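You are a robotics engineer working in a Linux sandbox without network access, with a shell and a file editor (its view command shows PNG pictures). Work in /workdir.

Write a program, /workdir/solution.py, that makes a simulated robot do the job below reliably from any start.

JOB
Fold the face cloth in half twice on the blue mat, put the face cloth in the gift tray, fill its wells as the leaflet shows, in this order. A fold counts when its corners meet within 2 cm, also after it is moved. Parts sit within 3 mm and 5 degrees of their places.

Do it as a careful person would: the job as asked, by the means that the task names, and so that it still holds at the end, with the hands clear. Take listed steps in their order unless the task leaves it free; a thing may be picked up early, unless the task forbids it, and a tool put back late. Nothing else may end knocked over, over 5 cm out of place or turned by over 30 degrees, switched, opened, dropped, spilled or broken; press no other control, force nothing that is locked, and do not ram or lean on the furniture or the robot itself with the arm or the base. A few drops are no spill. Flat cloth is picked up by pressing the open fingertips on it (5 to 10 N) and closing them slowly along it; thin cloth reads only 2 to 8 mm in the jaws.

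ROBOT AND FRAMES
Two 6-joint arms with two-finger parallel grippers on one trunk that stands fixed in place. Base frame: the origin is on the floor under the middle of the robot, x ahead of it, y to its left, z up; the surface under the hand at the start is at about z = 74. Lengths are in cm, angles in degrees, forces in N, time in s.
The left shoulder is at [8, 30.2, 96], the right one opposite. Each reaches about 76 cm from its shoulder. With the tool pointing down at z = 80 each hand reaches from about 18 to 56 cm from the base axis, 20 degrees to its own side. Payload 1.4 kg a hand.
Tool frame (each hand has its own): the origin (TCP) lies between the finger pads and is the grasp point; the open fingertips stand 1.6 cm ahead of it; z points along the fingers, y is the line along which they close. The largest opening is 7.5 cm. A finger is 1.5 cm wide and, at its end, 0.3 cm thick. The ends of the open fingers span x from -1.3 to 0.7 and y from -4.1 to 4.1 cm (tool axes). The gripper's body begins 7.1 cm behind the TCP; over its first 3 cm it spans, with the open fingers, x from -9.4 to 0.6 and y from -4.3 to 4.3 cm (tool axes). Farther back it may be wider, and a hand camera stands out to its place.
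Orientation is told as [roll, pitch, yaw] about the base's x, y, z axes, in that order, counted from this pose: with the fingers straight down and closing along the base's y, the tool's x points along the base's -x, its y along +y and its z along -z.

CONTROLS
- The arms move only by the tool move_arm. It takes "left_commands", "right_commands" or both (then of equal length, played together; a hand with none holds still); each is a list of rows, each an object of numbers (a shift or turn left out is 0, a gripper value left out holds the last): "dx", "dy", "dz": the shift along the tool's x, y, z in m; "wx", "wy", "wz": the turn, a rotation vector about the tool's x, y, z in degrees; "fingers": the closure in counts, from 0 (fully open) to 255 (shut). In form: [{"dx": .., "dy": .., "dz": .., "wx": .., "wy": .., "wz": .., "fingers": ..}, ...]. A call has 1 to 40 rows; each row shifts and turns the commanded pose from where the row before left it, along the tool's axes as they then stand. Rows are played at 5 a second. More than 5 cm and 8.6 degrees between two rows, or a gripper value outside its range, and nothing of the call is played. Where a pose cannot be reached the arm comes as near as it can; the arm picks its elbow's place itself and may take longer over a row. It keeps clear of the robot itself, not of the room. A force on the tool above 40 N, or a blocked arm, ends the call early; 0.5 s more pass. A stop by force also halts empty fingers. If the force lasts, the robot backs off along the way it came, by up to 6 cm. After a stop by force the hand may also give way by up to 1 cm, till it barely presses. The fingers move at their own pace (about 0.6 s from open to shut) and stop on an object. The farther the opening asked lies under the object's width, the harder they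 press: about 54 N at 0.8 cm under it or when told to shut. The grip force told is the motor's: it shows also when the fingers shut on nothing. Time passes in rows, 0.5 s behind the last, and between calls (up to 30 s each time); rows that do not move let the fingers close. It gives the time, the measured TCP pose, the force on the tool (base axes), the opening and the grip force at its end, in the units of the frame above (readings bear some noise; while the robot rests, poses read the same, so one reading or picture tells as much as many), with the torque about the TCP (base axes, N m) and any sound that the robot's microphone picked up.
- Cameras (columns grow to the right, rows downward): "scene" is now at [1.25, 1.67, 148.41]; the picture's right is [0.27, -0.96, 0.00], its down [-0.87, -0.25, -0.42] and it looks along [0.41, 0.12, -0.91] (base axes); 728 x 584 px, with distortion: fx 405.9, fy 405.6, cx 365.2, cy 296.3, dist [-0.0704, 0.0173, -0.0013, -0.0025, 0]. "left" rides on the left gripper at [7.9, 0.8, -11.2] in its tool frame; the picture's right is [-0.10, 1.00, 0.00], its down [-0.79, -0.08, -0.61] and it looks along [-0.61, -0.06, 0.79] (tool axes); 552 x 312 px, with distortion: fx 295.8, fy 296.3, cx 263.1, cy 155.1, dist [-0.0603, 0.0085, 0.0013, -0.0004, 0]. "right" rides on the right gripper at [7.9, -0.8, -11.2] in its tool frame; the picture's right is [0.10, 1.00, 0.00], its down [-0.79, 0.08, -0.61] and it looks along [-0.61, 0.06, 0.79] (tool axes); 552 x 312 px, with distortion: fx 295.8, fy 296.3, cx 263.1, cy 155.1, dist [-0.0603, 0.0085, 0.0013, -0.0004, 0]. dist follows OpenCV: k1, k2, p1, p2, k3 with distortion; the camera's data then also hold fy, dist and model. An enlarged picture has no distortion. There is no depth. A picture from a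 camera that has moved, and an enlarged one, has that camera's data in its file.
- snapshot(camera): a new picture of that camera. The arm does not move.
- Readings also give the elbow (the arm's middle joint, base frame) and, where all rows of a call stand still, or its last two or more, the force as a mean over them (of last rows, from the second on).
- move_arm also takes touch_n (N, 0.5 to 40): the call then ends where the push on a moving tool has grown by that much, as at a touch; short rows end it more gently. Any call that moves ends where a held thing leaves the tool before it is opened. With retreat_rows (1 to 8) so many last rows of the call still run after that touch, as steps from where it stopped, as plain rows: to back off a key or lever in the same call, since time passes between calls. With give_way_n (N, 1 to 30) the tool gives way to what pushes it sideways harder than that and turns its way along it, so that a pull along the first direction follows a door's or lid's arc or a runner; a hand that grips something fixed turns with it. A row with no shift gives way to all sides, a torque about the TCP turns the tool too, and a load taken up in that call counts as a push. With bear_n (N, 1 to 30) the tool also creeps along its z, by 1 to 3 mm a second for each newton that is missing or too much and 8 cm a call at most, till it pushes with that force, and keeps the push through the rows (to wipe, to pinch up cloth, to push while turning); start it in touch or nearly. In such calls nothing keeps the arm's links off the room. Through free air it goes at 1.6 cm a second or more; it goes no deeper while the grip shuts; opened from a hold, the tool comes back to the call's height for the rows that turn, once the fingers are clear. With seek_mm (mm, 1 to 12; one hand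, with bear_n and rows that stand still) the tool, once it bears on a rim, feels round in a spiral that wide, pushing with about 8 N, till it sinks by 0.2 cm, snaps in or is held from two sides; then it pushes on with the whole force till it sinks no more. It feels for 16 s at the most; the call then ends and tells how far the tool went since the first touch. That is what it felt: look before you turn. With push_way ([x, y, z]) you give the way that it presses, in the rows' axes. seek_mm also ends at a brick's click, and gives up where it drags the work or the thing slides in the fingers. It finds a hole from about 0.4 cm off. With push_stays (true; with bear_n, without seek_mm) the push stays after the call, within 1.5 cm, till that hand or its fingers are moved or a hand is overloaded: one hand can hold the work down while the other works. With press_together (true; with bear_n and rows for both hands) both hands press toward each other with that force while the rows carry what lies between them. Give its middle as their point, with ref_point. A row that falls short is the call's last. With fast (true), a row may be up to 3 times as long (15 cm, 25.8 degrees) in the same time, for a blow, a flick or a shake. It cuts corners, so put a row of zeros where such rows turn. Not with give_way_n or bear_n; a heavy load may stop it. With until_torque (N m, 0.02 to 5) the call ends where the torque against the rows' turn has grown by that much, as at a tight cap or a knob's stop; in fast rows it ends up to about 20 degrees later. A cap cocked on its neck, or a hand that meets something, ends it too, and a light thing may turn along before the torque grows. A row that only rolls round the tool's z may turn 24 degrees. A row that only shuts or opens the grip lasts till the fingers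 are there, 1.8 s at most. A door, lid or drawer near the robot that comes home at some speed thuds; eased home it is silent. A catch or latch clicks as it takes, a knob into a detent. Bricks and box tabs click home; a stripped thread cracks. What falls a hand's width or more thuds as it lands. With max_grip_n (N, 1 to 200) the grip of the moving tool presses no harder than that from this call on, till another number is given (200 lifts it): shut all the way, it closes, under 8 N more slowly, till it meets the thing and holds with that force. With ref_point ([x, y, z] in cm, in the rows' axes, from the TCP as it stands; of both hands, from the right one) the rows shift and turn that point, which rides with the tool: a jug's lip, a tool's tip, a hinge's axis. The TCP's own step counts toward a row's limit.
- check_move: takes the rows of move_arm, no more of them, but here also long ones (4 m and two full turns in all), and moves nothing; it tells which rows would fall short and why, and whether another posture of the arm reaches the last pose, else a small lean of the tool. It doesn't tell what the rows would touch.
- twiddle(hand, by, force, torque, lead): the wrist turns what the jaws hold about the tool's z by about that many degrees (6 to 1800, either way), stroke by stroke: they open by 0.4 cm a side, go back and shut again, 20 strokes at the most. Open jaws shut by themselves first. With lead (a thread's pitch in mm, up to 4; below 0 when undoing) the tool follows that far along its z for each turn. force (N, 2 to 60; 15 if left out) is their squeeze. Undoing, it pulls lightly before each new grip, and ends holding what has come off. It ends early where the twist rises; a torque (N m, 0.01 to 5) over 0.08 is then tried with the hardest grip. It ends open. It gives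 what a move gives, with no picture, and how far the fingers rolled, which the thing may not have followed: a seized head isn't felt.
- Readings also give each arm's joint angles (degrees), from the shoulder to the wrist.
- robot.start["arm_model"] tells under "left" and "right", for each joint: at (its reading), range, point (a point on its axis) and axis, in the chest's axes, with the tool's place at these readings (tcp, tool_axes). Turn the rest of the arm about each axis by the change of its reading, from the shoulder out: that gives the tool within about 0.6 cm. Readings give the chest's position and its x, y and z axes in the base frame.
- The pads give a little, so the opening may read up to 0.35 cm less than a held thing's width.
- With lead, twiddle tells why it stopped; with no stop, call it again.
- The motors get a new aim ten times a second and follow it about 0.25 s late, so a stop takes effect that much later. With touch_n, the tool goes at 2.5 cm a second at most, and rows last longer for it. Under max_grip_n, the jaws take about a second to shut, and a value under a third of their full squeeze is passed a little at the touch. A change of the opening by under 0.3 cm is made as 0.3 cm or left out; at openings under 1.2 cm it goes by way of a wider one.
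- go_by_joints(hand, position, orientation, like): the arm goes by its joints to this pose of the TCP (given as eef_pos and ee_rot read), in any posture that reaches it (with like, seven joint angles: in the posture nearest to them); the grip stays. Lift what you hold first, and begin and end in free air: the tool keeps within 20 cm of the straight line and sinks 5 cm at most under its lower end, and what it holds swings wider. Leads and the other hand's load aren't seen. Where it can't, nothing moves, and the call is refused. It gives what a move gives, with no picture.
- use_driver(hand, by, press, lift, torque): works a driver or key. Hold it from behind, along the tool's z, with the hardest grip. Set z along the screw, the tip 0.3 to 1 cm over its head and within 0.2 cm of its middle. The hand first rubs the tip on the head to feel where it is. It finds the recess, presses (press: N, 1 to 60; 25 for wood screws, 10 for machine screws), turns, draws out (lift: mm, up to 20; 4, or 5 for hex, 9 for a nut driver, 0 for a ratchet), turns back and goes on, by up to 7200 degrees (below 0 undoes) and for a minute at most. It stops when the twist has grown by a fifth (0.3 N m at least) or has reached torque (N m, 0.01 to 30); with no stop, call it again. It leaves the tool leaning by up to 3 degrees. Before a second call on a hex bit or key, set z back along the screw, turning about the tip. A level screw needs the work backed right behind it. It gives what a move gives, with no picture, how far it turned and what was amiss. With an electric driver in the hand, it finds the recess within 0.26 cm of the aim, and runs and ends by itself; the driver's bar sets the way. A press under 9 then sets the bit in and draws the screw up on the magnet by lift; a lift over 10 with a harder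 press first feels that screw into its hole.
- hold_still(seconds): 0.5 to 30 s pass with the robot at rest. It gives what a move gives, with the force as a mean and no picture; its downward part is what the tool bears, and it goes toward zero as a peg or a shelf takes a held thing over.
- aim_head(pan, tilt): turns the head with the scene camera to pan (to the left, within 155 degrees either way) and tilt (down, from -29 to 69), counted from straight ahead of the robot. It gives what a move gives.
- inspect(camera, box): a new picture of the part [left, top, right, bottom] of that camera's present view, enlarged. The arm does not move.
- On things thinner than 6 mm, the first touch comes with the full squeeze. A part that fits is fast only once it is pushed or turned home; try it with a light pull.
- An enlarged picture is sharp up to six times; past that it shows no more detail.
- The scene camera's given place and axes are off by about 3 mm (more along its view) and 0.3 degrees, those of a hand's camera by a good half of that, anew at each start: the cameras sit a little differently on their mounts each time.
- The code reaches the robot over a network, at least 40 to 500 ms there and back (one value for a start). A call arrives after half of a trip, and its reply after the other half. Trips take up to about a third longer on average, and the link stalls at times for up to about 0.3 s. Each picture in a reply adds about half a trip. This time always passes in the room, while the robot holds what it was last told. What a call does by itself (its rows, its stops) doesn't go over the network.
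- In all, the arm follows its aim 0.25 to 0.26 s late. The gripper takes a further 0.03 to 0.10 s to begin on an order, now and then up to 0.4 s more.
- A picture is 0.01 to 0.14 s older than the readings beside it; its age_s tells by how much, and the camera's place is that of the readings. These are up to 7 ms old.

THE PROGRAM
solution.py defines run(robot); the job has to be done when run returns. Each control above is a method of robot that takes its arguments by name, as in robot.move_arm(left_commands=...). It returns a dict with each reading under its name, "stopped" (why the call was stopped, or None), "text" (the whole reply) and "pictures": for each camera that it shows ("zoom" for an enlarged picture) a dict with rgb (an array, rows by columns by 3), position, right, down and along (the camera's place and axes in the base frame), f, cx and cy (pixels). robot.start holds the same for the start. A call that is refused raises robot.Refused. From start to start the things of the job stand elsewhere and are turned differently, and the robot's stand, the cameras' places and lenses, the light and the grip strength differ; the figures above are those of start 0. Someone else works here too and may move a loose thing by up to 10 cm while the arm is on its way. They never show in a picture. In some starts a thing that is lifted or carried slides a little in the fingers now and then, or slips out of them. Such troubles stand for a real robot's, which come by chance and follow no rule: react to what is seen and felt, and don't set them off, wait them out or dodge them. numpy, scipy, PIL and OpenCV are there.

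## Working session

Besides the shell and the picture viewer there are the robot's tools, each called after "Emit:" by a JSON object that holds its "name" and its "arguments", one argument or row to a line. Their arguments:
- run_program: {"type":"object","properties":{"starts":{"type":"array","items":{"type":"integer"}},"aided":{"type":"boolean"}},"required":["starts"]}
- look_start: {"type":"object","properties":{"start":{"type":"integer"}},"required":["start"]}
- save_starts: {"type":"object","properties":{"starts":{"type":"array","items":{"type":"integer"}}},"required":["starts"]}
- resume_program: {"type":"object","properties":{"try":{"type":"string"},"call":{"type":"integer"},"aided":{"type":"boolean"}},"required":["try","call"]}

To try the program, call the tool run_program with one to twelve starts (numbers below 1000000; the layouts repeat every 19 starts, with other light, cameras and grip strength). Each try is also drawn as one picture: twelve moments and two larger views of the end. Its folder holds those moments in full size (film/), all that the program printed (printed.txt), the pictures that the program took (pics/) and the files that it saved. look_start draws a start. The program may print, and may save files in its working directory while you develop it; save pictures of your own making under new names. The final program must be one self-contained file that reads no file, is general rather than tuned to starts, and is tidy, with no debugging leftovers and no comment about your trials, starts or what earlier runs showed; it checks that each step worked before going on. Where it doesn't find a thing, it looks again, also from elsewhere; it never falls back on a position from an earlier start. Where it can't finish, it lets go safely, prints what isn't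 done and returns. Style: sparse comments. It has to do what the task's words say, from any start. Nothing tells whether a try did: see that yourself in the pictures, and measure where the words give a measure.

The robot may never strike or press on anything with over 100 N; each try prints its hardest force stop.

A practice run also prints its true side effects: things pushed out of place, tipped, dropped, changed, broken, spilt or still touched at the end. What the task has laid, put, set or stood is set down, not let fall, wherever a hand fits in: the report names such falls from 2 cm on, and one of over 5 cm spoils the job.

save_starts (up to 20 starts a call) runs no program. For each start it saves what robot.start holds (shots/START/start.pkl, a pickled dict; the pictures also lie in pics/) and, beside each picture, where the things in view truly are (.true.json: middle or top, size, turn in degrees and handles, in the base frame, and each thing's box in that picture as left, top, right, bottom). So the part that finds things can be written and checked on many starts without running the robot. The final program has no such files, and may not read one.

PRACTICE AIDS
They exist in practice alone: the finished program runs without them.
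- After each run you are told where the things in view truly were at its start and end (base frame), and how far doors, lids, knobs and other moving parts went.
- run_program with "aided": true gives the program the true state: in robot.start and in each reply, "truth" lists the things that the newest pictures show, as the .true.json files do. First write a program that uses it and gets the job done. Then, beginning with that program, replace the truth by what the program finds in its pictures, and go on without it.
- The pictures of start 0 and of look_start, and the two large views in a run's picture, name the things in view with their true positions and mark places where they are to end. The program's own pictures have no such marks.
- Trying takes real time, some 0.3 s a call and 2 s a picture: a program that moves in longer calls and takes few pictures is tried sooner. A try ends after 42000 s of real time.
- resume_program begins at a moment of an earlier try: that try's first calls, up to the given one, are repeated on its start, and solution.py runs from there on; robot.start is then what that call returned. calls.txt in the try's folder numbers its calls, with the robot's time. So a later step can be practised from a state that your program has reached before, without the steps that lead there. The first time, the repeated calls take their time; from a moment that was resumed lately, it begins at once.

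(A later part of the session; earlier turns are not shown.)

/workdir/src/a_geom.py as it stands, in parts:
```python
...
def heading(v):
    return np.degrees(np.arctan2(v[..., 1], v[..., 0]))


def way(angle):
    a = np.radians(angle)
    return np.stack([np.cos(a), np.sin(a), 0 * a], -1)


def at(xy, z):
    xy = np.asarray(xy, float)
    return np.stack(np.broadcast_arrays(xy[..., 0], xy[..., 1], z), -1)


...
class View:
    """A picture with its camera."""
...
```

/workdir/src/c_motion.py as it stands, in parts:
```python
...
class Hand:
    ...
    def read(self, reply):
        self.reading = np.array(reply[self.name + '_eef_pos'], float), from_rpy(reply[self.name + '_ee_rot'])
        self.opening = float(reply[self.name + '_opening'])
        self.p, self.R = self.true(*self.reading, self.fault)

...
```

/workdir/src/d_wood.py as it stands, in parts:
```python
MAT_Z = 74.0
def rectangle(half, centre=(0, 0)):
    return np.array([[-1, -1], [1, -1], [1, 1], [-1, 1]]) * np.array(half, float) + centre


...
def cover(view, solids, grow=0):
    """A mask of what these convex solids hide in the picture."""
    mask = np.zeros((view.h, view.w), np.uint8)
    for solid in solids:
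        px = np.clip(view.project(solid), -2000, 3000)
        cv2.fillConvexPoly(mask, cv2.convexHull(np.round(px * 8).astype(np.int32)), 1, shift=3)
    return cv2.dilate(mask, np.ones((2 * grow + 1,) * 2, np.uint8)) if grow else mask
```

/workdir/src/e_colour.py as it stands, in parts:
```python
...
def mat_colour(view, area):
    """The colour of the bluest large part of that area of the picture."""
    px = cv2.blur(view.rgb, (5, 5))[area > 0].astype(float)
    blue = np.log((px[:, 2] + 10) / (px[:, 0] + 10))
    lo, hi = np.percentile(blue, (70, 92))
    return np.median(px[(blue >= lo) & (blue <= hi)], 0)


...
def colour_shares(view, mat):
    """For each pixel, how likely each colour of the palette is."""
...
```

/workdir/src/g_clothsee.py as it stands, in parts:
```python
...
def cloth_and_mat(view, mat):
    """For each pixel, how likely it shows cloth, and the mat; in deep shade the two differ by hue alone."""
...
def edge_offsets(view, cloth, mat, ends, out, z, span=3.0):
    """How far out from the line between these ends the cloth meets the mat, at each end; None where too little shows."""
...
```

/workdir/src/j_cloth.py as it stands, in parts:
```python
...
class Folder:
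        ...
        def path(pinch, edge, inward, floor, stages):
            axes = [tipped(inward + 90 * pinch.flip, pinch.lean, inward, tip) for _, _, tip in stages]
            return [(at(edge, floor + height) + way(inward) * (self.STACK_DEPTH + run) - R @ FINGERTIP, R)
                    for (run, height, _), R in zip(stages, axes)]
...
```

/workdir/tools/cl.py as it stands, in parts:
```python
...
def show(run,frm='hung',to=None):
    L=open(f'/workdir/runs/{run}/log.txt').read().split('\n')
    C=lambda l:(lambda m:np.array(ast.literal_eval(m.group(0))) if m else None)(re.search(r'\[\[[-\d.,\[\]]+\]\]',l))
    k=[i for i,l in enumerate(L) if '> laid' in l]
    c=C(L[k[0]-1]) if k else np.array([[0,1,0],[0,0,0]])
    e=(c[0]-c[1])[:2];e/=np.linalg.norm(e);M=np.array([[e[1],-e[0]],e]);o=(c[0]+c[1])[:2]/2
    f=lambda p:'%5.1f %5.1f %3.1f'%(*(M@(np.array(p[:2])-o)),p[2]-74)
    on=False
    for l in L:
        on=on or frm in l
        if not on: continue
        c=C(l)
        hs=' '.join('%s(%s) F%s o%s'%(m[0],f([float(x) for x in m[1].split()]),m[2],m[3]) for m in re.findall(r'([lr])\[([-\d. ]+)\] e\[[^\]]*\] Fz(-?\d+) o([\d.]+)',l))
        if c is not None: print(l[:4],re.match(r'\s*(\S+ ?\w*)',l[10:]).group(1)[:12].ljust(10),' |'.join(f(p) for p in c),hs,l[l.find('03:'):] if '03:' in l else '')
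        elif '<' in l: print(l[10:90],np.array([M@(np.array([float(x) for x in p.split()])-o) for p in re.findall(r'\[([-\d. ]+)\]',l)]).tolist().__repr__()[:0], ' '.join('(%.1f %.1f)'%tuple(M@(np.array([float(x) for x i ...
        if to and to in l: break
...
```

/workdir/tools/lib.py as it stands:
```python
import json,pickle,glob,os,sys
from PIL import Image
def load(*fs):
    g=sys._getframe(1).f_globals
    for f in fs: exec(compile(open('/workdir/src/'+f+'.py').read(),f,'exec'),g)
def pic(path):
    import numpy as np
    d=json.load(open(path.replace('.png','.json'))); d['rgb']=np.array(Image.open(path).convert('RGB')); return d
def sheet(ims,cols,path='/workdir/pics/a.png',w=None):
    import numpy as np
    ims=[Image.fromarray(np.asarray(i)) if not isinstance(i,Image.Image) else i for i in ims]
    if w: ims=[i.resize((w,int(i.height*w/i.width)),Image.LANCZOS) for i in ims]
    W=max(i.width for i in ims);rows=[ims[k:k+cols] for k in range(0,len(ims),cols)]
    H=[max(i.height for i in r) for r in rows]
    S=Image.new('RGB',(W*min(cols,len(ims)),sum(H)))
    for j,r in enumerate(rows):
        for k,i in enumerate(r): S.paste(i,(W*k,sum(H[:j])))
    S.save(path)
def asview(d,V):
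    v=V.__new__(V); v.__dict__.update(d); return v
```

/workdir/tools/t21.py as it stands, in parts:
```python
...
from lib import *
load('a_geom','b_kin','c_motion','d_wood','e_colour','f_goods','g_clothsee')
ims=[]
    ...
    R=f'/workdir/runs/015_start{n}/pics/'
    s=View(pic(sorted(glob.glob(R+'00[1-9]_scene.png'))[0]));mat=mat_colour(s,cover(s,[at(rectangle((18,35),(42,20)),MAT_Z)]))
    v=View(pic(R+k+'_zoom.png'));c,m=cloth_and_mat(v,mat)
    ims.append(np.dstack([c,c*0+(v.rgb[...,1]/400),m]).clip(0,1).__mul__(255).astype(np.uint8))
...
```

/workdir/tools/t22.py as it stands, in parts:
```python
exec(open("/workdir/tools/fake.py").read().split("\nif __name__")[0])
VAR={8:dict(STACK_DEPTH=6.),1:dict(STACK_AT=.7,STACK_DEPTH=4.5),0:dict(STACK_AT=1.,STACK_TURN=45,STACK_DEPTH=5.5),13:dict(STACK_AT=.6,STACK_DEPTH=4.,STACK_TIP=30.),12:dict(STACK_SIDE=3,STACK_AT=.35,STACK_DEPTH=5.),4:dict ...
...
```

```bash
cd /workdir; sed -i 's/elif .<. in l: print(l\[10:90\],/elif "crease_m" in l and "<" in l: print(l[10:60])\n        elif "<" in l: print(l[10:22],/' tools/cl.py; python3 tools/cl.py hung '== fold_once' 016_start8 016_start1 016_start0 016_start4 | cut -c1-150; grep -n "Trace" -B6 -A14 runs/016_start13/log.txt | cut -c1-200 | grep -v "^.*-    " | tail -14
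```

```text
016_start8
 111 hung         1.9  13.3 3.3 | -1.1 -13.3 3.4 | -1.5 -14.3 28.5 | -1.0  12.2 28.6  
 116 20r          0.0  13.8 0.3 | -0.0 -13.8 0.4 | 17.8 -14.6 10.1 | 18.5  12.0 10.4 r( 17.6 -13.8 11.4) F0 o0.34 l( 17.8  10.9 11.4) F0 o0.36 
< laid_corne  (0.2 -13.8) (0.3 13.8)
 120 14r         -0.3  13.8 0.3 | -0.0 -13.8 0.4 |  1.8 -12.5 2.8 |  3.7  14.1 3.1 r(  1.4 -11.4 4.2) F2 o0.34 l(  2.6  12.8 4.2) F2 o0.36 
 121 1r          -0.3  13.8 0.3 | -0.0 -13.8 0.4 |  1.8 -12.6 2.6 |  3.9  14.1 2.9 l(  2.9  12.9 4.1) F2 o0.36 r(  1.3 -11.4 4.0) F2 o0.34 
< crease_misses [-0.1 -0.4]
 123 1r          -0.3  13.8 0.3 | -0.0 -13.8 0.4 |  1.9 -12.4 2.7 |  4.3  14.2 3.0 r(  1.4 -11.4 4.0) F1 o0.34 l(  3.3  13.1 4.1) F2 o0.36 
 124 1r          -0.3  13.8 0.3 | -0.0 -13.8 0.4 |  2.0 -12.4 2.5 |  4.4  14.2 2.9 l(  3.4  13.0 4.0) F2 o0.36 r(  1.5 -11.3 3.9) F2 o0.34 
< crease_misses [-0.  -0.5]
 126 1r          -0.3  13.8 0.3 | -0.0 -13.8 0.4 |  2.0 -12.2 2.5 |  5.0  14.4 2.9 r(  1.6 -11.1 3.9) F1 o0.34 l(  4.0  13.3 4.0) F0 o0.36 
 126 1r          -0.3  13.8 0.3 | -0.0 -13.8 0.4 |  1.9 -12.3 2.5 |  5.0  14.4 2.9 l(  4.0  13.2 4.0) F-2 o0.36 r(  1.5 -11.2 3.9) F-1 o0.34 
< crease_misses [ 0.  -0.6]
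 128 1r          -0.3  13.8 0.3 |  0.0 -13.7 0.4 |  1.9 -12.0 2.6 |  5.5  14.6 2.9 r(  1.5 -11.0 3.9) F2 o0.34 l(  4.5  13.5 4.0) F-1 o0.36 
 129 1r           0.0  13.8 0.3 | -0.0 -13.8 0.4 |  1.5 -11.9 1.8 |  5.3  14.6 2.0 r(  1.1 -10.9 3.1) F2 o0.34 l(  4.2  13.4 3.1) F2 o0.36 
 130 1r           0.0  13.8 0.3 | -0.0 -13.8 0.4 | -0.2 -11.8 3.5 |  3.3  14.7 4.0 l(  4.3  13.6 3.1) F1 o2.97 r(  1.1 -11.0 3.1) F1 o3.05 
 132 6r           0.0  13.8 0.3 | -0.0 -13.8 0.4 | -1.3 -12.1 1.8 |  1.6  15.4 1.2 l(  1.3  14.0 10.7) F-1 o2.97 r( -1.9 -10.8 10.5) F-1 o3.05 
 138 24r          0.0  13.8 0.3 | -0.0 -13.8 0.4 | -1.3 -12.1 1.8 |  1.6  15.4 1.2 l(-13.6  61.4 25.2) F-1 o2.97 r(-12.0 -48.1 24.1) F-2 o3.05 
 138 == fold_once   0.0  13.8 0.3 | -0.0 -13.8 0.4 | -1.3 -12.1 1.8 |  1.6  15.4 1.2  03:2.2 12:2.2
016_start1
 127 hung         0.6  13.3 4.4 | -0.2 -13.4 2.6 | -0.2 -15.9 27.8 | -3.2  10.7 29.0  
 132 20r          0.0  13.8 0.3 | -0.0 -13.8 0.4 | 18.8 -14.0 9.6 | 15.9  12.7 10.5 r( 18.6 -13.5 11.1) F0 o0.44 l( 15.8  11.1 11.3) F0 o0.38 
< laid_corne  (0.2 -14.1) (0.2 13.6)
 137 15r         -0.6  13.9 0.3 |  0.2 -13.7 0.4 |  1.9 -12.4 2.5 |  3.0  14.3 3.3 r(  1.6 -11.6 4.2) F2 o0.44 l(  2.6  12.8 4.1) F1 o0.38 
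 138 1r          -0.6  13.9 0.3 |  0.2 -13.7 0.4 |  1.7 -12.6 2.2 |  3.2  14.2 3.3 l(  2.8  12.6 4.0) F2 o0.38 r(  1.2 -11.7 3.8) F2 o0.44 
< crease_misses [ 0.9 -1.6]
 139 1r          -0.6  13.9 0.3 |  0.2 -13.7 0.4 |  0.9 -11.6 2.1 |  4.8  15.0 3.3 r(  0.6 -10.6 3.8) F1 o0.44 l(  4.4  13.4 4.0) F1 o0.38 
 140 1r          -0.6  13.9 0.3 |  0.2 -13.7 0.4 |  0.9 -11.6 2.2 |  4.9  15.0 3.3 l(  4.4  13.5 4.0) F0 o0.38 r(  0.6 -10.6 3.9) F2 o0.44 
 141 1r          -0.6  13.9 0.3 |  0.2 -13.7 0.4 |  0.8 -11.8 2.1 |  4.9  15.0 3.3 l(  4.3  13.5 4.0) F0 o0.38 r(  0.6 -10.8 3.8) F-1 o0.44 
< crease_misses [-0.2 -0.6]
 143 1r          -0.6  13.9 0.3 |  0.2 -13.7 0.4 |  1.1 -11.5 2.2 |  5.5  15.1 3.4 r(  0.9 -10.6 3.9) F-0 o0.44 l(  4.9  13.7 4.1) F0 o0.38 
< crease_misses [-0.2 -0.5]
 145 1r          -0.6  13.9 0.3 |  0.2 -13.7 0.4 |  1.4 -11.4 2.3 |  5.8  15.2 3.4 r(  1.2 -10.5 4.0) F2 o0.44 l(  5.3  13.7 4.1) F1 o0.38 
 146 1r          -0.6  13.9 0.3 |  0.2 -13.7 0.4 |  1.4 -11.5 2.2 |  5.7  15.2 3.2 l(  5.2  13.7 3.9) F2 o0.38 r(  1.0 -10.5 3.9) F-0 o0.44 
 147 1r          -0.6  13.9 0.3 |  0.2 -13.7 0.4 |  1.4 -11.6 2.2 |  5.9  15.2 3.2 l(  5.4  13.7 4.0) F-0 o0.38 r(  1.0 -10.5 3.9) F-1 o0.44 
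 148 1r          -0.2  14.1 0.3 |  0.3 -13.7 0.4 |  0.9 -11.4 1.7 |  5.6  15.3 2.4 r(  0.5 -10.5 3.3) F2 o0.44 l(  5.0  14.0 3.1) F3 o0.38 
 149 1r          -0.2  14.1 0.3 |  0.2 -13.6 0.4 | -1.0 -10.9 3.0 |  3.7  15.4 4.1 l(  5.1  14.0 3.1) F0 o2.98 r(  0.5 -10.7 3.2) F1 o3.04 
 151 6r          -0.2  14.1 0.3 |  0.2 -13.6 0.4 | -1.8 -10.9 1.8 |  2.1  16.2 1.0 l(  2.2  14.5 10.7) F-2 o2.98 r( -2.3 -10.5 10.2) F-1 o3.04 
 157 28r         -0.2  14.1 0.3 |  0.2 -13.6 0.4 | -1.8 -10.9 1.8 |  2.1  16.2 1.0 l(-31.1  42.4 25.1) F-2 o2.98 r(  5.3 -60.6 23.7) F-1 o3.04 
 157 == fold_once  -0.2  14.1 0.3 |  0.2 -13.6 0.4 | -1.8 -10.9 1.8 |  2.1  16.2 1.0  03:3.1 12:3.4
016_start0
 118 hung         1.2  13.7 3.6 | -2.8 -13.0 2.7 | -0.8 -15.1 27.9 | -1.6  11.8 28.8  
 123 20r         -0.0  13.8 0.3 | -0.0 -13.8 0.4 | 18.4 -14.6 9.8 | 17.6  12.5 10.5 r( 17.9 -13.3 11.2) F0 o0.43 l( 16.9  11.6 11.3) F-0 o0.37 
< laid_corne  (-0.1 -13.5) (-0.1 14.1)
 128 15r         -0.1  13.8 0.3 |  0.0 -13.9 0.4 |  1.7 -13.1 2.7 |  3.3  14.0 3.3 r(  0.8 -11.5 4.3) F1 o0.43 l(  2.3  13.2 4.0) F2 o0.37 
 129 1r          -0.1  13.8 0.3 |  0.0 -13.9 0.4 |  1.8 -13.2 2.2 |  3.5  14.0 3.3 l(  2.5  13.1 4.0) F1 o0.37 r(  0.9 -11.5 3.7) F1 o0.43 
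< crease_misses [0.3 0.4]
 131 1r          -0.1  13.8 0.3 |  0.0 -13.9 0.4 |  1.6 -13.1 2.1 |  3.2  14.0 3.3 r(  0.6 -11.5 3.7) F1 o0.43 l(  2.2  13.1 4.0) F-1 o0.37 
< crease_misses [0.3 0.4]
 133 1r          -0.1  13.8 0.3 |  0.0 -13.9 0.4 |  1.3 -13.2 2.0 |  2.8  14.0 3.3 r(  0.3 -11.5 3.6) F0 o0.43 l(  1.8  13.1 4.0) F-2 o0.37 
 134 1r          -0.1  13.8 0.3 |  0.0 -13.9 0.4 |  1.3 -13.3 2.1 |  2.6  14.1 3.2 l(  1.6  13.2 3.9) F-1 o0.37 r(  0.4 -11.7 3.7) F-2 o0.43 
< crease_misses [-0.4 -0. ]
 136 1r          -0.1  13.8 0.3 |  0.0 -13.9 0.4 |  1.6 -13.4 2.2 |  2.6  13.9 3.4 r(  0.9 -11.9 3.8) F0 o0.43 l(  1.7  13.0 4.1) F-1 o0.37 
 136 1r          -0.1  13.8 0.3 |  0.1 -13.9 0.4 |  1.4 -13.4 1.6 |  2.2  13.9 2.4 r(  0.6 -11.8 3.1) F1 o0.43 l(  1.2  13.0 3.1) F-1 o0.37 
 138 1r          -0.1  13.8 0.3 | -0.2 -13.9 0.3 | -0.5 -13.1 3.2 |  0.6  13.8 3.7 l(  1.3  13.1 3.1) F1 o2.98 r(  0.5 -11.8 3.1) F1 o3.04 
 140 6r          -0.1  13.8 0.3 | -0.2 -13.9 0.3 | -1.4 -13.2 1.8 | -0.6  14.3 1.5 l( -1.6  13.2 10.7) F-1 o2.98 r( -2.5 -11.9 10.3) F-2 o3.04 
 146 28r         -0.1  13.8 0.3 | -0.2 -13.9 0.3 | -1.4 -13.2 1.8 | -0.6  14.3 1.5 l(-27.8  41.5 25.2) F-2 o2.98 r(  1.6 -63.8 24.0) F-1 o3.04 
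 146 == fold_once  -0.1  13.8 0.3 | -0.2 -13.9 0.3 | -1.4 -13.2 1.8 | -0.6  14.3 1.5  03:0.8 12:1.4
016_start4
 140 hung         1.3  13.6 2.8 | -2.8 -12.7 3.3 | -1.3 -13.9 28.4 | -2.0  12.2 29.7  
 145 20r         -0.0  13.7 0.3 | -0.0 -13.7 0.4 | 17.8 -14.2 9.8 | 17.7  12.0 11.4 r( 17.2 -13.5 11.3) F1 o0.35 l( 17.4  11.1 11.4) F1 o0.25 
< laid_corne  (0.1 -13.9) (0.2 13.7)
 149 14r         -0.0  13.7 0.3 | -0.0 -13.7 0.4 |  1.7 -12.5 2.7 |  3.5  13.6 4.1 r(  1.2 -11.5 4.2) F2 o0.35 l(  3.0  12.6 4.2) F2 o0.25 
 150 1r          -0.0  13.7 0.3 | -0.0 -13.7 0.4 |  1.7 -12.6 2.4 |  3.3  13.6 3.9 l(  2.8  12.7 4.0) F1 o0.25 r(  1.1 -11.6 3.9) F1 o0.35 
< crease_misses [1.2 1.3]
 152 1r          -0.0  13.7 0.3 | -0.0 -13.7 0.4 |  0.5 -12.4 2.3 |  2.0  13.7 3.7 r( -0.2 -11.6 3.9) F-2 o0.35 l(  1.5  12.7 3.9) F-1 o0.25 
 153 1r          -0.0  13.7 0.3 | -0.0 -13.7 0.4 |  0.4 -12.6 2.4 |  2.1  13.6 4.0 l(  1.6  12.7 4.1) F-1 o0.25 r( -0.2 -11.7 3.9) F-1 o0.35 
 154 1r          -0.0  13.7 0.3 | -0.0 -13.7 0.4 |  0.5 -12.5 2.5 |  2.0  13.7 3.9 l(  1.6  12.8 4.1) F1 o0.25 r( -0.1 -11.7 4.0) F0 o0.35 
< crease_misses [-0.8  1.1]
 156 1r          -0.0  13.7 0.3 | -0.0 -13.7 0.4 |  1.2 -13.4 2.5 |  1.0  12.9 3.9 r(  0.5 -12.6 4.0) F-1 o0.35 l(  0.6  11.9 4.0) F0 o0.25 
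 156 1r          -0.0  13.7 0.3 | -0.0 -13.7 0.4 |  1.3 -13.3 2.5 |  0.9  13.0 3.9 l(  0.5  11.9 4.0) F1 o0.25 r(  0.6 -12.6 4.0) F1 o0.35 
< crease_misses [ 0.9 -0.9]
 158 1r          -0.0  13.7 0.3 | -0.0 -13.7 0.4 |  0.4 -12.4 2.5 |  1.5  13.9 3.9 r( -0.2 -11.6 4.0) F2 o0.35 l(  1.0  13.0 4.0) F-2 o0.25 
 159 1r          -0.0  13.7 0.3 | -0.0 -13.7 0.4 |  0.4 -12.6 2.4 |  1.6  13.8 3.9 l(  1.2  12.8 4.0) F1 o0.25 r( -0.3 -11.6 3.9) F0 o0.35 
 160 1r          -0.0  13.7 0.3 | -0.0 -13.7 0.3 |  0.0 -12.6 1.6 |  1.4  13.8 2.9 r( -0.6 -11.7 3.1) F2 o0.35 l(  0.9  12.9 3.1) F2 o0.25 
 161 1r          -0.0  13.7 0.3 |  0.1 -13.8 0.4 | -2.1 -12.3 3.0 |  0.5  14.6 2.0 l(  0.9  13.1 3.0) F-1 o2.95 r( -0.7 -12.1 2.9) F-0 o2.95 
 163 6r          -0.0  13.7 0.3 |  0.1 -13.8 0.3 | -2.9 -12.6 0.7 |  0.0  14.7 0.7 l( -2.2  13.3 10.6) F0 o2.95 r( -3.6 -11.9 10.4) F0 o2.95 
 168 24r         -0.0  13.7 0.3 |  0.1 -13.8 0.3 | -2.9 -12.6 0.7 |  0.0  14.7 0.7 l(-24.8  55.8 24.9) F-2 o2.95 r(-10.6 -52.6 24.0) F-0 o2.95 
 168 == fold_once  -0.0  13.7 0.3 |  0.1 -13.8 0.3 | -2.9 -12.6 0.7 |  0.0  14.7 0.7  03:1.0 12:3.2
39- 118/ 366    1r  l[48.   8.2 77. ] e[3 3 1] Fz1 o4.06 [[39.6,11.5,74.3],[31.4,6.7,74.3],[33.9,-4.7,76.1],[48.6,9.6,74.5]] o0.34 t79.7
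40- 119/ 371    1r  l[47.8  7.9 76.8] e[ 1  0 -1] Fz1 o4.06 [[39.6,11.5,74.3],[31.4,6.7,74.3],[33.9,-4.7,76.1],[48.6,9.6,74.5]] o0.34 t79.7
41- 120/ 375    1r  l[47.8  7.8 76.9] e[ 0 -1 -1] Fz0 o4.06 [[39.6,11.5,74.3],[31.4,6.7,74.3],[33.9,-4.7,76.1],[48.6,9.6,74.5]] o0.34 t79.7
42- 122/ 389    7r bear_n  l[47.8  7.9 76.3] e[0 0 0] Fz2 o4.06 [[39.6,11.5,74.3],[31.4,6.7,74.3],[33.9,-4.7,76.1],[48.5,9.6,74.6]] o0.34 t79.7
43- 124/ 402    7r bear_n  l[47.7  7.8 75.2] e[0 0 0] Fz10 o4.03 [[39.6,11.5,74.3],[31.4,6.7,74.3],[33.9,-4.7,76.1],[48.4,9.7,74.8]] o0.35 t79.7
44- 126/ 414    10r bear_n  l[46.6  7.6 75.2] e[0 0 0] Fz8 o0.93 [[39.6,11.6,74.3],[31.4,6.7,74.3],[33.9,-4.6,76.1],[46.6,8.8,75.7]] o0.34 t79.7
45: 126/ 414 Traceback (most recent call last):
46-  File "solution.py", line 1546, in run
49-  File "solution.py", line 1327, in fold_once
52-  File "solution.py", line 1296, in take_corners
55-  File "solution.py", line 1516, in wrapper
57-  File "solution.py", line 1231, in pinch
```

```bash
cd /workdir; for n in 8 1 0 4 12; do ls runs/016_start$n/pics | grep zoom.png | tr '\n' ' ' | sed 's/_zoom.png//g'; echo; done; sed -n '/offset/,$p' runs/016_start12/log.txt | cut -c1-110 | tail -n +17 | head -16
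```

```text
005 007 008 019 029 030 031 034 064 066 070 073 076 085 087 107 109 123 126 132 
006 008 009 020 033 034 035 038 069 072 075 080 082 093 095 117 119 131 135 140 
006 008 009 020 030 031 032 035 064 066 070 072 075 084 086 106 108 122 124 
005 007 008 019 029 030 031 034 049 080 082 086 090 093 103 105 126 128 140 144 149 
006 008 009 020 030 031 033 036 050 064 077 089 
  78/ 188    8r bear_n  r[ 55.6 -27.8  75.2] e[0 0 0] Fz5 o6.01 [[40.1,38.1,74.3],[35.7,29.2,74.3],[44.3,16.9,
  80/ 191    1r  r[ 55.7 -28.   75.1] e[ 1 -2  0] Fz2 o0.00 [[40.1,38.1,74.3],[35.7,29.2,74.3],[44.3,16.9,74.3
  81/ 192    3r  r[ 53.6 -28.1  75.7] e[-1 -2 -4] Fz-1 o0.00 [[40.1,38.1,74.3],[35.7,29.2,74.3],[44.3,16.9,74.
  82/ 194    1r  r[ 53.6 -28.1  75.7] e[-2 -1 -5] Fz-0 o4.99 [[40.1,38.1,74.3],[35.7,29.2,74.3],[44.3,16.9,74.
  84/ 196    2r  r[ 53.6 -28.2  82.2] e[ 0 -1 -4] Fz-2 o4.99 [[40.1,38.1,74.3],[35.7,29.2,74.3],[44.3,16.9,74.
  86/ 200    9r  r[ 25.6 -43.7  98. ] e[-1  1  0] Fz-1 o4.99 [[40.1,38.1,74.3],[35.7,29.2,74.3],[44.3,16.9,74.
  86/ 204 > tug
  89/ 207    1r  r[ 25.5 -43.7  98. ] e[-1  0  0] Fz-1 o5.97 [[40.1,38.1,74.3],[35.7,29.2,74.3],[44.3,16.9,74.
  92/ 211    11r  r[ 56.  -31.8  82.8] e[ 0 -3  3] Fz1 o5.97 [[40.1,38.1,74.3],[35.7,29.2,74.3],[44.3,16.9,74.
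  95/ 216    2r touch_n  r[ 55.9 -31.6  77.4] e[ 0 -1  3] Fz1 o5.97 [[40.1,38.1,74.3],[35.7,29.2,74.3],[44.3,1
  97/ 219    8r bear_n  r[ 55.9 -31.6  75.1] e[0 0 0] Fz7 o5.97 [[40.1,38.1,74.3],[35.7,29.2,74.3],[44.3,16.9,
  98/ 222    1r  r[ 56.  -32.1  75.1] e[ 1 -5  0] Fz5 o0.00 [[40.1,38.1,74.3],[35.7,29.2,74.3],[44.3,16.9,74.3
 100/ 225    3r  r[ 54.  -32.2  75.6] e[-1 -1 -5] Fz-3 o0.00 [[40.1,38.1,74.3],[35.7,29.2,74.3],[44.3,16.9,74.
 101/ 226    1r  r[ 54.  -32.1  75.6] e[-1  0 -5] Fz-2 o4.95 [[40.1,38.1,74.3],[35.7,29.2,74.3],[44.3,16.9,74.
 102/ 228    2r  r[ 53.9 -32.1  81.9] e[-1  0 -7] Fz-2 o4.95 [[40.1,38.1,74.3],[35.7,29.2,74.3],[44.3,16.9,74.
 104/ 232    9r  r[ 25.6 -43.7  97.8] e[ 0  1 -2] Fz-0 o4.95 [[40.1,38.1,74.3],[35.7,29.2,74.3],[44.3,16.9,74.
```

```bash
cd /workdir; python3 -c "
import sys;sys.path.insert(0,'tools')
from lib import *
R='runs/016_start%s/pics/%s_zoom.png'
sheet([Image.open(R%a) for a in [(8,'070'),(1,'075'),(4,'086'),(8,'123'),(8,'126'),(8,'132'),(4,'140'),(4,'144'),(4,'149'),(0,'122'),(1,'131'),(1,'140')]],3,w=480)"
```

```text
(no output)
```

View /workdir/pics/a.png

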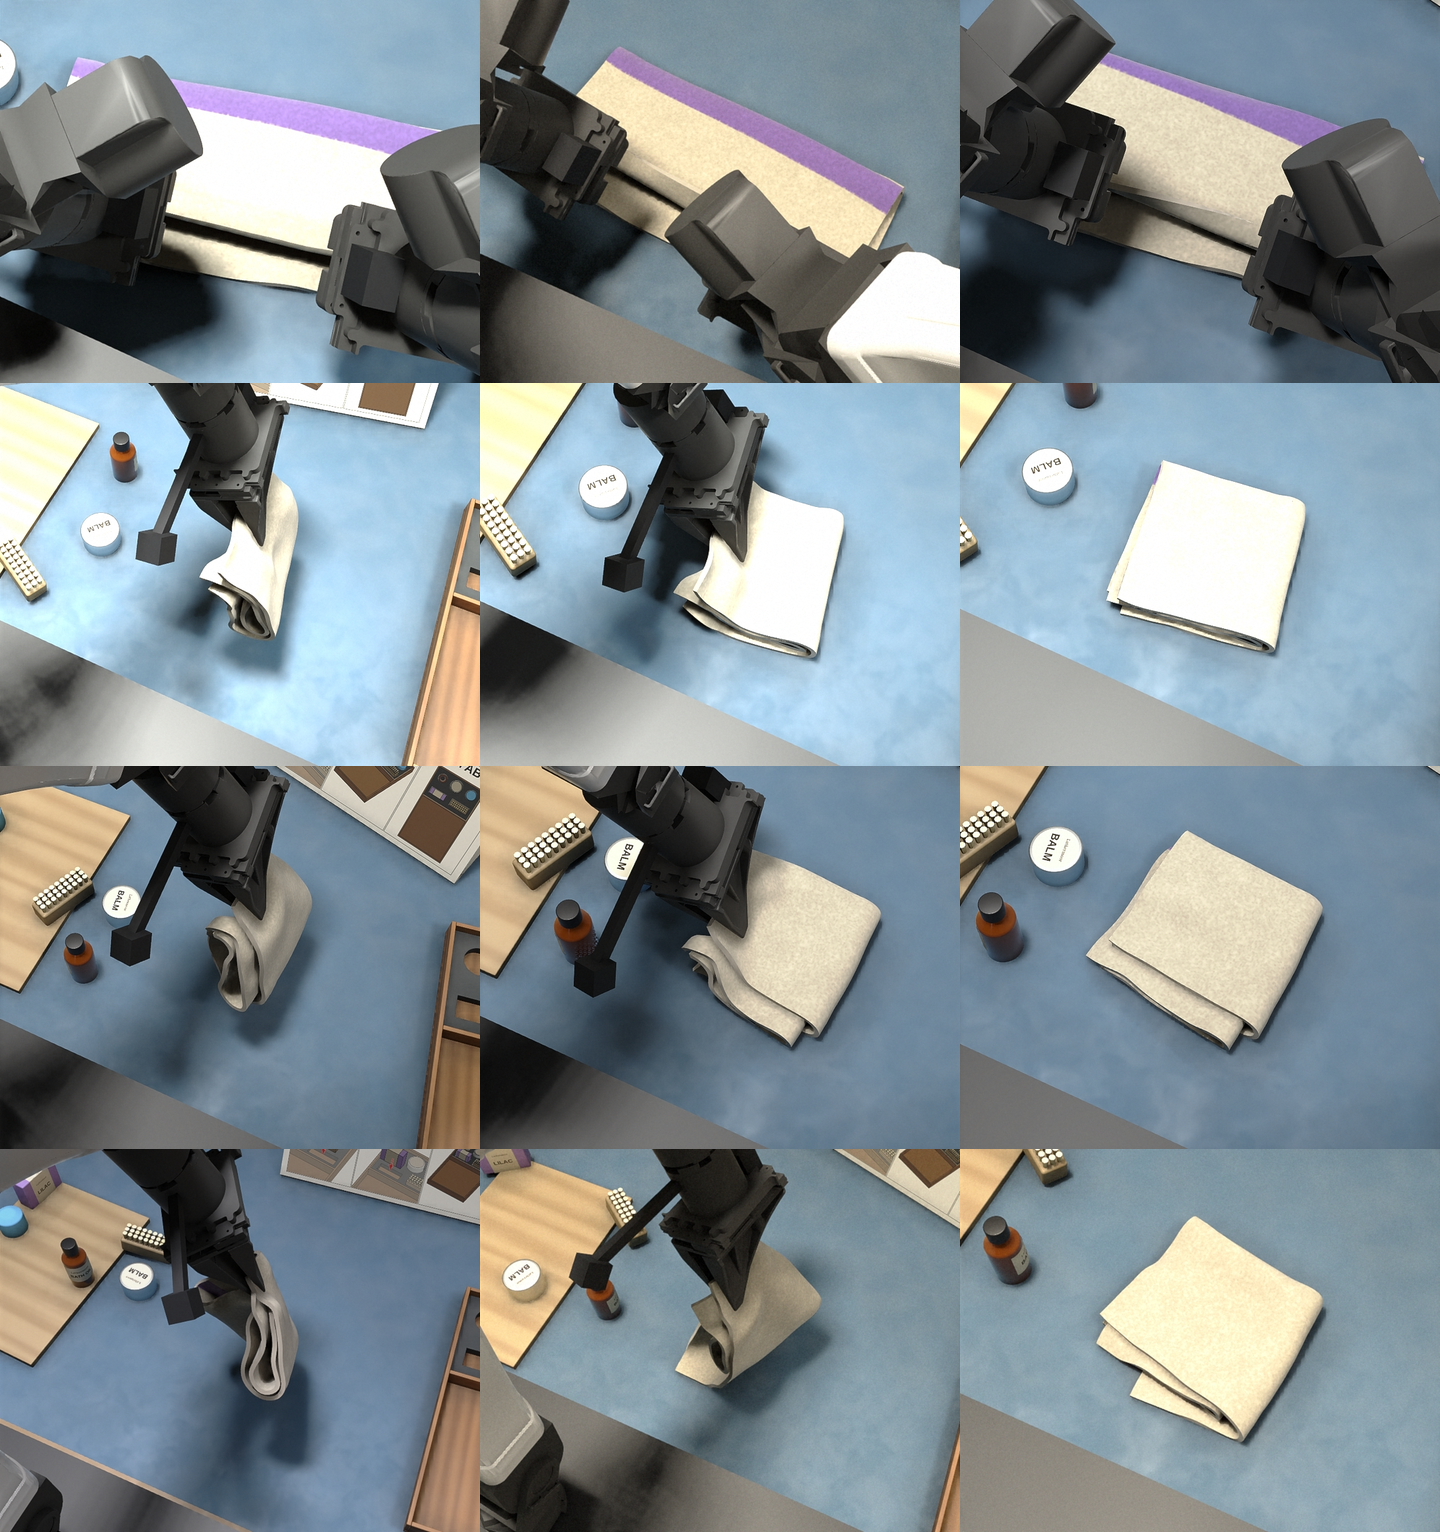

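```bash
cd /workdir; python3 tools/cl.py '== fold_once' - 016_start8 016_start4 016_start0 016_start1 | grep -v "^.... [0-9]*r .*o[3-6]\.[5-9]\|^.... [0-9]*r .*o[56]\." | cut -c1-120 | awk '{k=substr($0,16,64); if(k!=p||$0~/==/)print; p=k}'
```

```text
 138 == fold_once   0.0  13.8 0.3 | -0.0 -13.8 0.4 | -1.3 -12.1 1.8 |  1.6  15.4 1.2  03:2.2 12:2.2
< quad [[29.  (-0.8 -13.6) (12.8 -14.0) (14.0 13.7) (0.4 15.9)
 158 10r bear_n  -0.2  13.4 0.3 |  0.8 -13.9 0.3 | -1.4 -12.2 2.4 |  1.4  15.0 1.2 l(  3.8 -11.7 1.9) F12 o0.50 
 159 1r          -0.2  13.5 0.3 |  1.1 -13.9 0.6 | -1.3 -11.8 2.8 |  1.4  15.0 1.2 l(  3.8 -11.5 2.5) F-0 o0.45 
 164 21r         -0.2  13.5 0.3 |  4.0   9.7 5.2 |  0.5  14.4 4.5 |  1.4  15.0 1.1 l(  5.7  13.1 5.3) F1 o0.42 
 165 1r          -0.2  13.5 0.3 |  3.6   9.1 4.9 |  0.5  14.1 4.5 |  1.4  15.0 1.0 l(  5.5  12.5 5.4) F-2 o0.42 
 166 1r          -0.2  13.5 0.3 |  3.6   9.5 4.3 |  0.5  14.4 3.7 |  1.4  14.9 0.9 l(  5.4  12.9 4.5) F2 o0.42 
 171 1r          -0.2  13.5 0.3 |  2.1  12.7 5.3 |  0.5  15.1 2.1 |  1.4  14.9 0.7 l(  5.5  12.8 4.4) F-1 o3.02 
 173 6r          -0.2  13.5 0.3 |  0.6  14.3 2.8 |  0.2  15.2 1.1 |  1.3  14.9 0.5 l(  5.7  15.8 11.9) F-2 o3.02 
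 177 == fold_twic  -0.2  13.5 0.3 |  0.6  14.3 2.8 |  0.2  15.2 1.1 |  1.3  14.9 0.5  03:2.0 12:1.0 01:1.1 23:1.1 02:1.7
< quad [[26.  (-0.3 0.6) (13.0 0.3) (13.7 14.0) (0.2 15.3)
 181 1r          -0.2  13.5 0.3 |  0.6  14.3 2.8 |  0.2  15.2 1.1 |  1.3  14.9 0.5 l(-14.0  61.3 25.3) F0 o7.03 
 192 7r bear_n   -0.2  13.5 0.3 |  0.7  14.3 2.8 |  0.2  15.2 1.1 |  1.4  14.9 0.5 l(  6.6  12.3 2.0) F12 o7.00 
 195 10r bear_n   0.4  12.3 1.8 |  0.7   8.9 7.2 |  1.3  12.8 3.8 |  2.0  12.3 1.9 l(  5.7   8.9 2.2) F12 o1.26 
 196 1r           0.7  12.1 2.5 |  0.6   8.1 8.1 |  1.4  12.6 4.4 |  2.3  12.1 2.6 l(  6.0   8.7 3.2) F-2 o1.23 
 199 12r         -0.3   5.7 15.3 | -0.6   4.8 19.8 |  0.1   6.5 16.6 |  1.2   5.7 15.2 l(  5.5   2.9 16.9) F-2 o1.20 
 200 1r          -0.1   5.4 16.3 | -0.3   4.6 20.7 |  0.4   6.2 17.5 |  1.3   5.5 16.2 l(  5.8   2.8 17.7) F-1 o1.20 
 203 7r          -0.6   1.6 15.9 | -0.8   0.9 20.3 | -0.2   2.6 17.1 |  0.9   1.8 15.7 l(  5.2  -1.2 17.3) F-1 o1.20 
 206 14r          1.0  10.1 2.0 |  0.5   9.0 7.3 |  1.4  10.9 3.8 |  2.3  10.1 2.4 l(  6.4   7.2 3.8) F2 o1.20 
 214 == to_tray  -0.2  10.9 0.3 |  0.4  11.2 2.4 |  0.4  12.1 1.2 |  1.5  12.3 0.5  03:2.2 12:0.9 01:0.6 23:1.1 02:1.3 1
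016_start4
 168 == fold_once  -0.0  13.7 0.3 |  0.1 -13.8 0.3 | -2.9 -12.6 0.7 |  0.0  14.7 0.7  03:1.0 12:3.2
< quad [[28.  (-3.1 -13.5) (12.0 -14.7) (14.1 13.6) (0.6 14.9)
 188 10r bear_n  -0.0  13.5 0.3 |  0.8 -12.8 0.3 | -2.5 -12.4 1.9 | -0.0  14.3 0.8 l(  2.9 -11.7 1.8) F11 o0.45 
 189 1r          -0.0  13.5 0.3 |  0.8 -12.5 0.7 | -2.4 -12.2 2.0 | -0.0  14.3 0.8 l(  3.0 -11.5 2.5) F-0 o0.42 
 194 21r         -0.0  13.5 0.3 |  3.9  11.2 5.4 |  0.9  15.5 3.7 | -0.0  14.4 0.6 l(  5.7  12.4 5.3) F2 o0.40 
 195 1r          -0.0  13.5 0.3 |  3.7  10.5 5.2 |  1.0  15.4 3.7 | -0.0  14.4 0.6 l(  5.4  12.0 5.4) F-0 o0.40 
 196 1r          -0.0  13.5 0.3 |  3.6  11.1 4.6 |  1.0  15.7 2.9 | -0.0  14.4 0.6 l(  5.5  12.3 4.5) F3 o0.40 
 197 1r          -0.0  13.5 0.3 |  2.6  12.8 4.8 |  1.1  16.2 1.6 | -0.0  14.4 0.6 l(  5.4  12.3 4.4) F1 o3.00 
 199 6r          -0.0  13.5 0.3 |  2.4  14.7 2.7 |  0.7  16.0 0.6 | -0.0  14.4 0.6 l(  5.8  15.2 11.8) F-1 o3.00 
 202 == fold_twic  -0.0  13.5 0.3 |  2.4  14.7 2.7 |  0.7  16.0 0.6 | -0.0  14.4 0.6  03:0.9 12:2.2 01:2.7 23:1.8 02:2.6
< quad [[29.  (-1.0 0.7) (12.6 0.2) (14.5 13.5) (0.6 15.9)
 219 10r bear_n   1.5  11.4 1.4 |  3.3  11.0 5.0 |  2.4  13.2 1.7 |  1.7  12.4 2.1 l(  4.9   9.9 1.7) F12 o1.05 
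 220 1r           1.1  12.7 0.6 |  2.7  11.3 5.9 |  1.7  13.4 2.7 |  1.1  12.7 3.1 l(  4.4  10.1 2.7) F-1 o1.00 
 224 14r         -0.1   6.4 16.4 |  0.7   4.2 21.0 | -0.5   6.3 17.7 | -1.0   5.5 18.1 l(  2.6   2.9 17.8) F-3 o1.00 
 224 1r           0.1   6.1 17.2 |  0.9   4.0 21.8 | -0.2   6.1 18.4 | -0.8   5.2 18.9 l(  3.0   2.8 18.6) F-1 o1.00 
 227 7r          -0.8   2.4 17.0 | -0.0   0.2 21.5 | -1.2   2.3 18.1 | -1.7   1.4 18.6 l(  2.0  -1.1 18.3) F-0 o1.00 
 230 15r          0.8  10.8 0.8 |  2.2   9.6 7.1 |  1.1  11.6 3.7 |  0.5  10.7 4.2 l(  3.9   8.3 3.9) F-0 o1.00 
 238 == to_tray   0.5  10.8 0.3 |  2.1  12.3 2.3 |  0.9  13.9 0.3 |  0.3  12.5 0.3  03:1.7 12:1.9 01:2.2 23:1.5 02:3.1 1
016_start0
 146 == fold_once  -0.1  13.8 0.3 | -0.2 -13.9 0.3 | -1.4 -13.2 1.8 | -0.6  14.3 1.5  03:0.8 12:1.4
< quad [[24.  (-1.4 -13.6) (12.5 -13.8) (13.1 14.2) (-0.6 14.6)
 169 10r bear_n  -0.2  13.3 0.3 |  0.4 -13.5 1.0 | -1.3 -13.1 2.4 | -0.7  13.8 1.5 l(  3.3 -11.4 2.0) F11 o0.62 
 171 1r          -0.2  13.3 0.3 |  0.5 -12.9 1.7 | -1.4 -12.5 2.5 | -0.7  13.8 1.5 l(  3.4 -11.0 2.9) F-1 o0.43 
 176 21r         -0.2  13.3 0.3 |  2.3  11.2 6.2 |  0.3  14.0 4.2 | -0.7  13.8 1.4 l(  4.8  12.4 5.6) F0 o0.40 
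 177 1r          -0.2  13.3 0.3 |  2.1  10.8 6.0 |  0.4  14.1 4.0 | -0.7  13.8 1.4 l(  4.6  12.2 5.4) F1 o0.40 
 178 1r          -0.2  13.3 0.3 |  2.0  10.7 6.0 |  0.4  14.2 3.8 | -0.7  13.8 1.4 l(  4.5  12.0 5.4) F0 o0.40 
 179 1r          -0.2  13.3 0.3 |  1.9  11.5 5.0 |  0.7  14.7 3.1 | -0.7  13.8 1.4 l(  4.5  12.3 4.4) F2 o0.40 
 180 1r          -0.2  13.3 0.3 |  0.7  12.8 3.5 |  0.8  15.2 2.0 | -0.7  13.8 1.4 l(  4.5  12.3 4.4) F1 o2.98 
 182 6r          -0.2  13.3 0.3 |  0.5  13.2 2.4 |  0.6  15.2 1.2 | -0.7  13.8 1.3 l(  4.7  15.3 11.8) F-1 o2.98 
 186 == fold_twic  -0.2  13.3 0.3 |  0.5  13.2 2.4 |  0.6  15.2 1.2 | -0.7  13.8 1.3  03:0.7 12:2.0 01:0.7 23:1.8 02:2.0
< quad [[24.  (-0.9 0.4) (12.2 0.5) (13.0 13.3) (-0.7 15.4)
 204 10r bear_n   2.1  10.1 1.3 |  2.4  10.4 3.7 |  3.5  11.6 3.5 |  2.0  10.2 2.1 l(  2.4  10.8 2.0) F13 o0.84 
 205 1r           2.0  10.3 2.4 |  2.4  10.6 4.8 |  3.3  11.8 4.7 |  1.9  10.4 3.2 l(  2.4  11.0 3.2) F-2 o0.81 
 209 17r          8.8   0.8 21.7 |  8.8   1.6 24.0 |  9.9   2.6 23.8 |  8.6   1.0 22.4 l(  9.2   1.7 22.5) F-2 o0.78 
 210 1r           8.9   0.7 22.3 |  8.9   1.5 24.7 | 10.0   2.5 24.4 |  8.7   0.9 23.0 l(  9.3   1.7 23.1) F-2 o0.78 
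 215 21r         18.2 -35.6 22.3 | 18.0 -34.8 24.6 | 18.7 -33.6 24.4 | 18.0 -35.4 23.0 l( 18.4 -34.2 23.5) F-1 o0.78 
.Mishap: lef  
 157 == fold_once  -0.2  14.1 0.3 |  0.2 -13.6 0.4 | -1.8 -10.9 1.8 |  2.1  16.2 1.0  03:3.1 12:3.4
< quad [[23.  (-1.2 -13.2) (12.6 -14.4) (14.0 14.2) (0.4 15.7)
 182 10r bear_n  -0.4  13.7 0.3 |  1.9 -12.8 1.5 | -1.8 -11.3 1.6 |  1.8  15.9 1.0 l(  3.7 -11.2 1.8) F11 o0.65 
 183 1r          -0.4  13.7 0.3 |  1.9 -12.6 2.2 | -2.0 -11.1 1.7 |  1.8  15.9 1.0 l(  3.6 -11.2 2.6) F-1 o0.63 
 188 21r         -0.4  13.7 0.3 |  3.9  11.5 6.0 |  0.1  14.5 4.1 |  1.8  15.9 0.8 l(  5.6  12.8 5.5) F1 o0.61 
 189 1r          -0.4  13.7 0.3 |  3.8  11.4 5.9 |  0.1  14.5 3.9 |  1.8  15.9 0.7 l(  5.6  12.7 5.4) F-1 o0.61 
 190 1r          -0.4  13.7 0.3 |  3.7  11.4 6.0 |  0.0  14.5 3.8 |  1.8  15.9 0.7 l(  5.4  12.6 5.4) F-0 o0.61 
 191 1r          -0.4  13.7 0.3 |  3.6  11.6 5.1 | -0.0  14.9 2.9 |  1.7  15.9 0.6 l(  5.4  13.0 4.5) F1 o0.61 
 192 1r          -0.4  13.7 0.3 |  1.9  14.5 5.3 |  0.2  15.3 1.7 |  1.7  15.9 0.5 l(  5.2  13.0 4.4) F-1 o3.00 
 194 6r          -0.4  13.7 0.3 |  2.0  16.3 2.0 | -0.0  15.3 0.9 |  1.7  15.9 0.4 l(  5.6  15.9 11.8) F-1 o3.00 
 198 == fold_twic  -0.4  13.7 0.3 |  2.0  16.3 2.0 | -0.0  15.3 0.9 |  1.7  15.9 0.4  03:3.0 12:2.2 01:3.5 23:1.8 02:1.7
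< quad [[26.  (-0.2 1.5) (13.0 0.9) (14.1 14.4) (-0.1 15.7)
 214 10r bear_n  -0.4  13.6 0.3 |  2.1  11.8 5.4 |  0.0  13.3 4.0 |  1.5  12.6 1.6 l(  3.5  11.1 2.3) F10 o0.86 
 215 1r          -0.4  13.7 0.3 |  2.2  11.7 6.4 |  0.1  13.1 4.8 |  1.6  12.5 2.4 l(  3.6  10.9 3.4) F-2 o0.82 
 219 13r         -0.1  11.8 0.3 |  1.7   5.7 20.7 | -0.2   6.7 18.8 |  1.2   5.6 16.7 l(  3.1   4.3 18.0) F-2 o0.80 
 220 1r          -0.3  11.1 0.3 |  1.8   5.4 21.3 | -0.1   6.4 19.5 |  1.2   5.2 17.3 l(  3.2   4.0 18.6) F-2 o0.80 
 222 7r          -0.7   7.5 0.3 |  1.3   1.4 20.8 | -0.7   2.3 19.0 |  0.7   1.1 16.8 l(  2.7  -0.1 18.1) F-1 o0.80 
 226 15r         -2.4   7.4 0.3 |  2.2  10.2 6.5 |  0.3  11.0 4.6 |  1.7   9.9 2.5 l(  3.6   8.8 3.8) F1 o0.80 
 233 == to_tray  -2.5   7.2 0.3 |  2.1  13.1 1.5 |  0.1  12.3 0.3 |  1.9  12.9 0.3  03:7.1 12:2.1 01:7.4 23:1.8 02:5.7 1
```

```bash
cd /workdir; cat > tools/t23.py <<'E'
import sys,re,ast;sys.path.insert(0,'/workdir/tools')
from lib import *
load('a_geom','b_kin','c_motion','d_wood','e_colour','f_goods','g_clothsee')
np.set_printoptions(precision=2,suppress=True)
C=lambda l:np.array(ast.literal_eval(re.search(r'\[\[[-\d.,\[\]]+\]\]',l).group(0)))
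for n,ks in [(8,'066 070 073'),(1,'072 075 080'),(0,'066 070 072'),(4,'082 086 090')]:
    R=f'/workdir/runs/016_start{n}/';L=open(R+'log.txt').read().split('\n');R+='pics/'
    zs=sorted(glob.glob(R+'*_zoom.png'));i0=[z[-12:-9] for z in zs].index(ks[:3]);
    s=View(pic(sorted(glob.glob(R+'00[1-9]_scene.png'))[0]));mat=mat_colour(s,cover(s,[at(rectangle((18,35),(42,20)),MAT_Z)]))
    idx=[i for i,l in enumerate(L) if '> crease' in l];fin=C([l for l in L if '== fold_once' in l][0]);rel=C(L[[i for i,l in enumerate(L) if '> let_go' in l][0]-1])
    for j,i in enumerate(idx):
        c=C(L[i-1]);v=View(pic(zs[i0+1+j]));sh=colour_shares(v,mat);cl,m=cloth_and_mat(v,mat)
        cs=c[[1,0],:2];o=way(heading(cs[1]-cs[0])-90)
        pur=sh['purple'];cream=np.minimum(cl,1-pur)
        near=edge_offsets(v,cl,m,cs,-o,74.3)
        st=edge_offsets(v,cream,pur,cs+o[:2]*11,o,76.0)
        e=((fin[[2,3]]-fin[[1,0]]+c[[2,3]]-rel[[2,3]])@o)
        print(n,'near',near,'stripe',st,'would land',e,'diff',None if st is None else st-e, 'lat',((fin[[2,3]]-fin[[1,0]]+c[[2,3]]-rel[[2,3]])@way(heading(o)+90)))
E
python3 tools/t23.py; cat runs/016_start0/calls.txt | sed -n '66,76p'; python3 -c "
import pickle
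f=open('/workdir/runs/016_start0/state.pkl','rb');print(pickle.load(f).keys())"
```

```text
8 near [-0.58  0.66] stripe [-1.22  0.81] would land [-0.97  0.17] diff [-0.25  0.65] lat [1.06 1.09]
8 near [-0.23  0.28] stripe [-1.21  0.87] would land [-0.83  0.7 ] diff [-0.38  0.17] lat [1.23 1.17]
8 near [-0. -0.] stripe [-1.24  0.99] would land [-0.9   1.26] diff [-0.34 -0.27] lat [1.36 1.34]
1 near [ 0.32 -0.1 ] stripe [-0.93  0.52] would land [-1.1  -0.07] diff [0.17 0.59] lat [1.53 1.  ]
1 near [ 1.32 -0.48] stripe [-1.91  1.87] would land [-1.96  1.69] diff [0.05 0.18] lat [2.38 1.71]
1 near [ 1.22 -0.44] stripe [-1.99  2.09] would land [-1.68  2.28] diff [-0.31 -0.2 ] lat [2.7  1.85]
0 near [-0.26  0.48] stripe [-1.24  0.1 ] would land [-0.82  0.78] diff [-0.42 -0.68] lat [0.88 0.72]
0 near [-0.26  0.48] stripe [-1.21  0.01] would land [-1.02  0.48] diff [-0.19 -0.48] lat [0.98 0.71]
0 near [-0.2   0.41] stripe [-1.59 -0.62] would land [-1.32 -0.12] diff [-0.27 -0.5 ] lat [0.77 0.8 ]
4 near [-0.4 -0. ] stripe [-1.28  2.52] would land [-1.27  1.9 ] diff [-0.01  0.61] lat [1.25 0.79]
4 near [-0.55  0.16] stripe [-2.33  0.83] would land [-2.47  0.6 ] diff [0.14 0.23] lat [1.29 0.84]
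4 near [-0.57  0.23] stripe [-2.   -0.07] would land [-1.66 -0.49] diff [-0.35  0.41] lat [0.49 0.16]
66 146.3 s snapshot
67 146.7 s inspect
68 147.1 s snapshot
69 148.1 s inspect
70 150.0 s move_arm
71 155.6 s move_arm
72 156.6 s move_arm
73 157.5 s move_arm
74 159.7 s move_arm
75 161.8 s move_arm
76 169.4 s move_arm
dict_keys(['146.0'])
```

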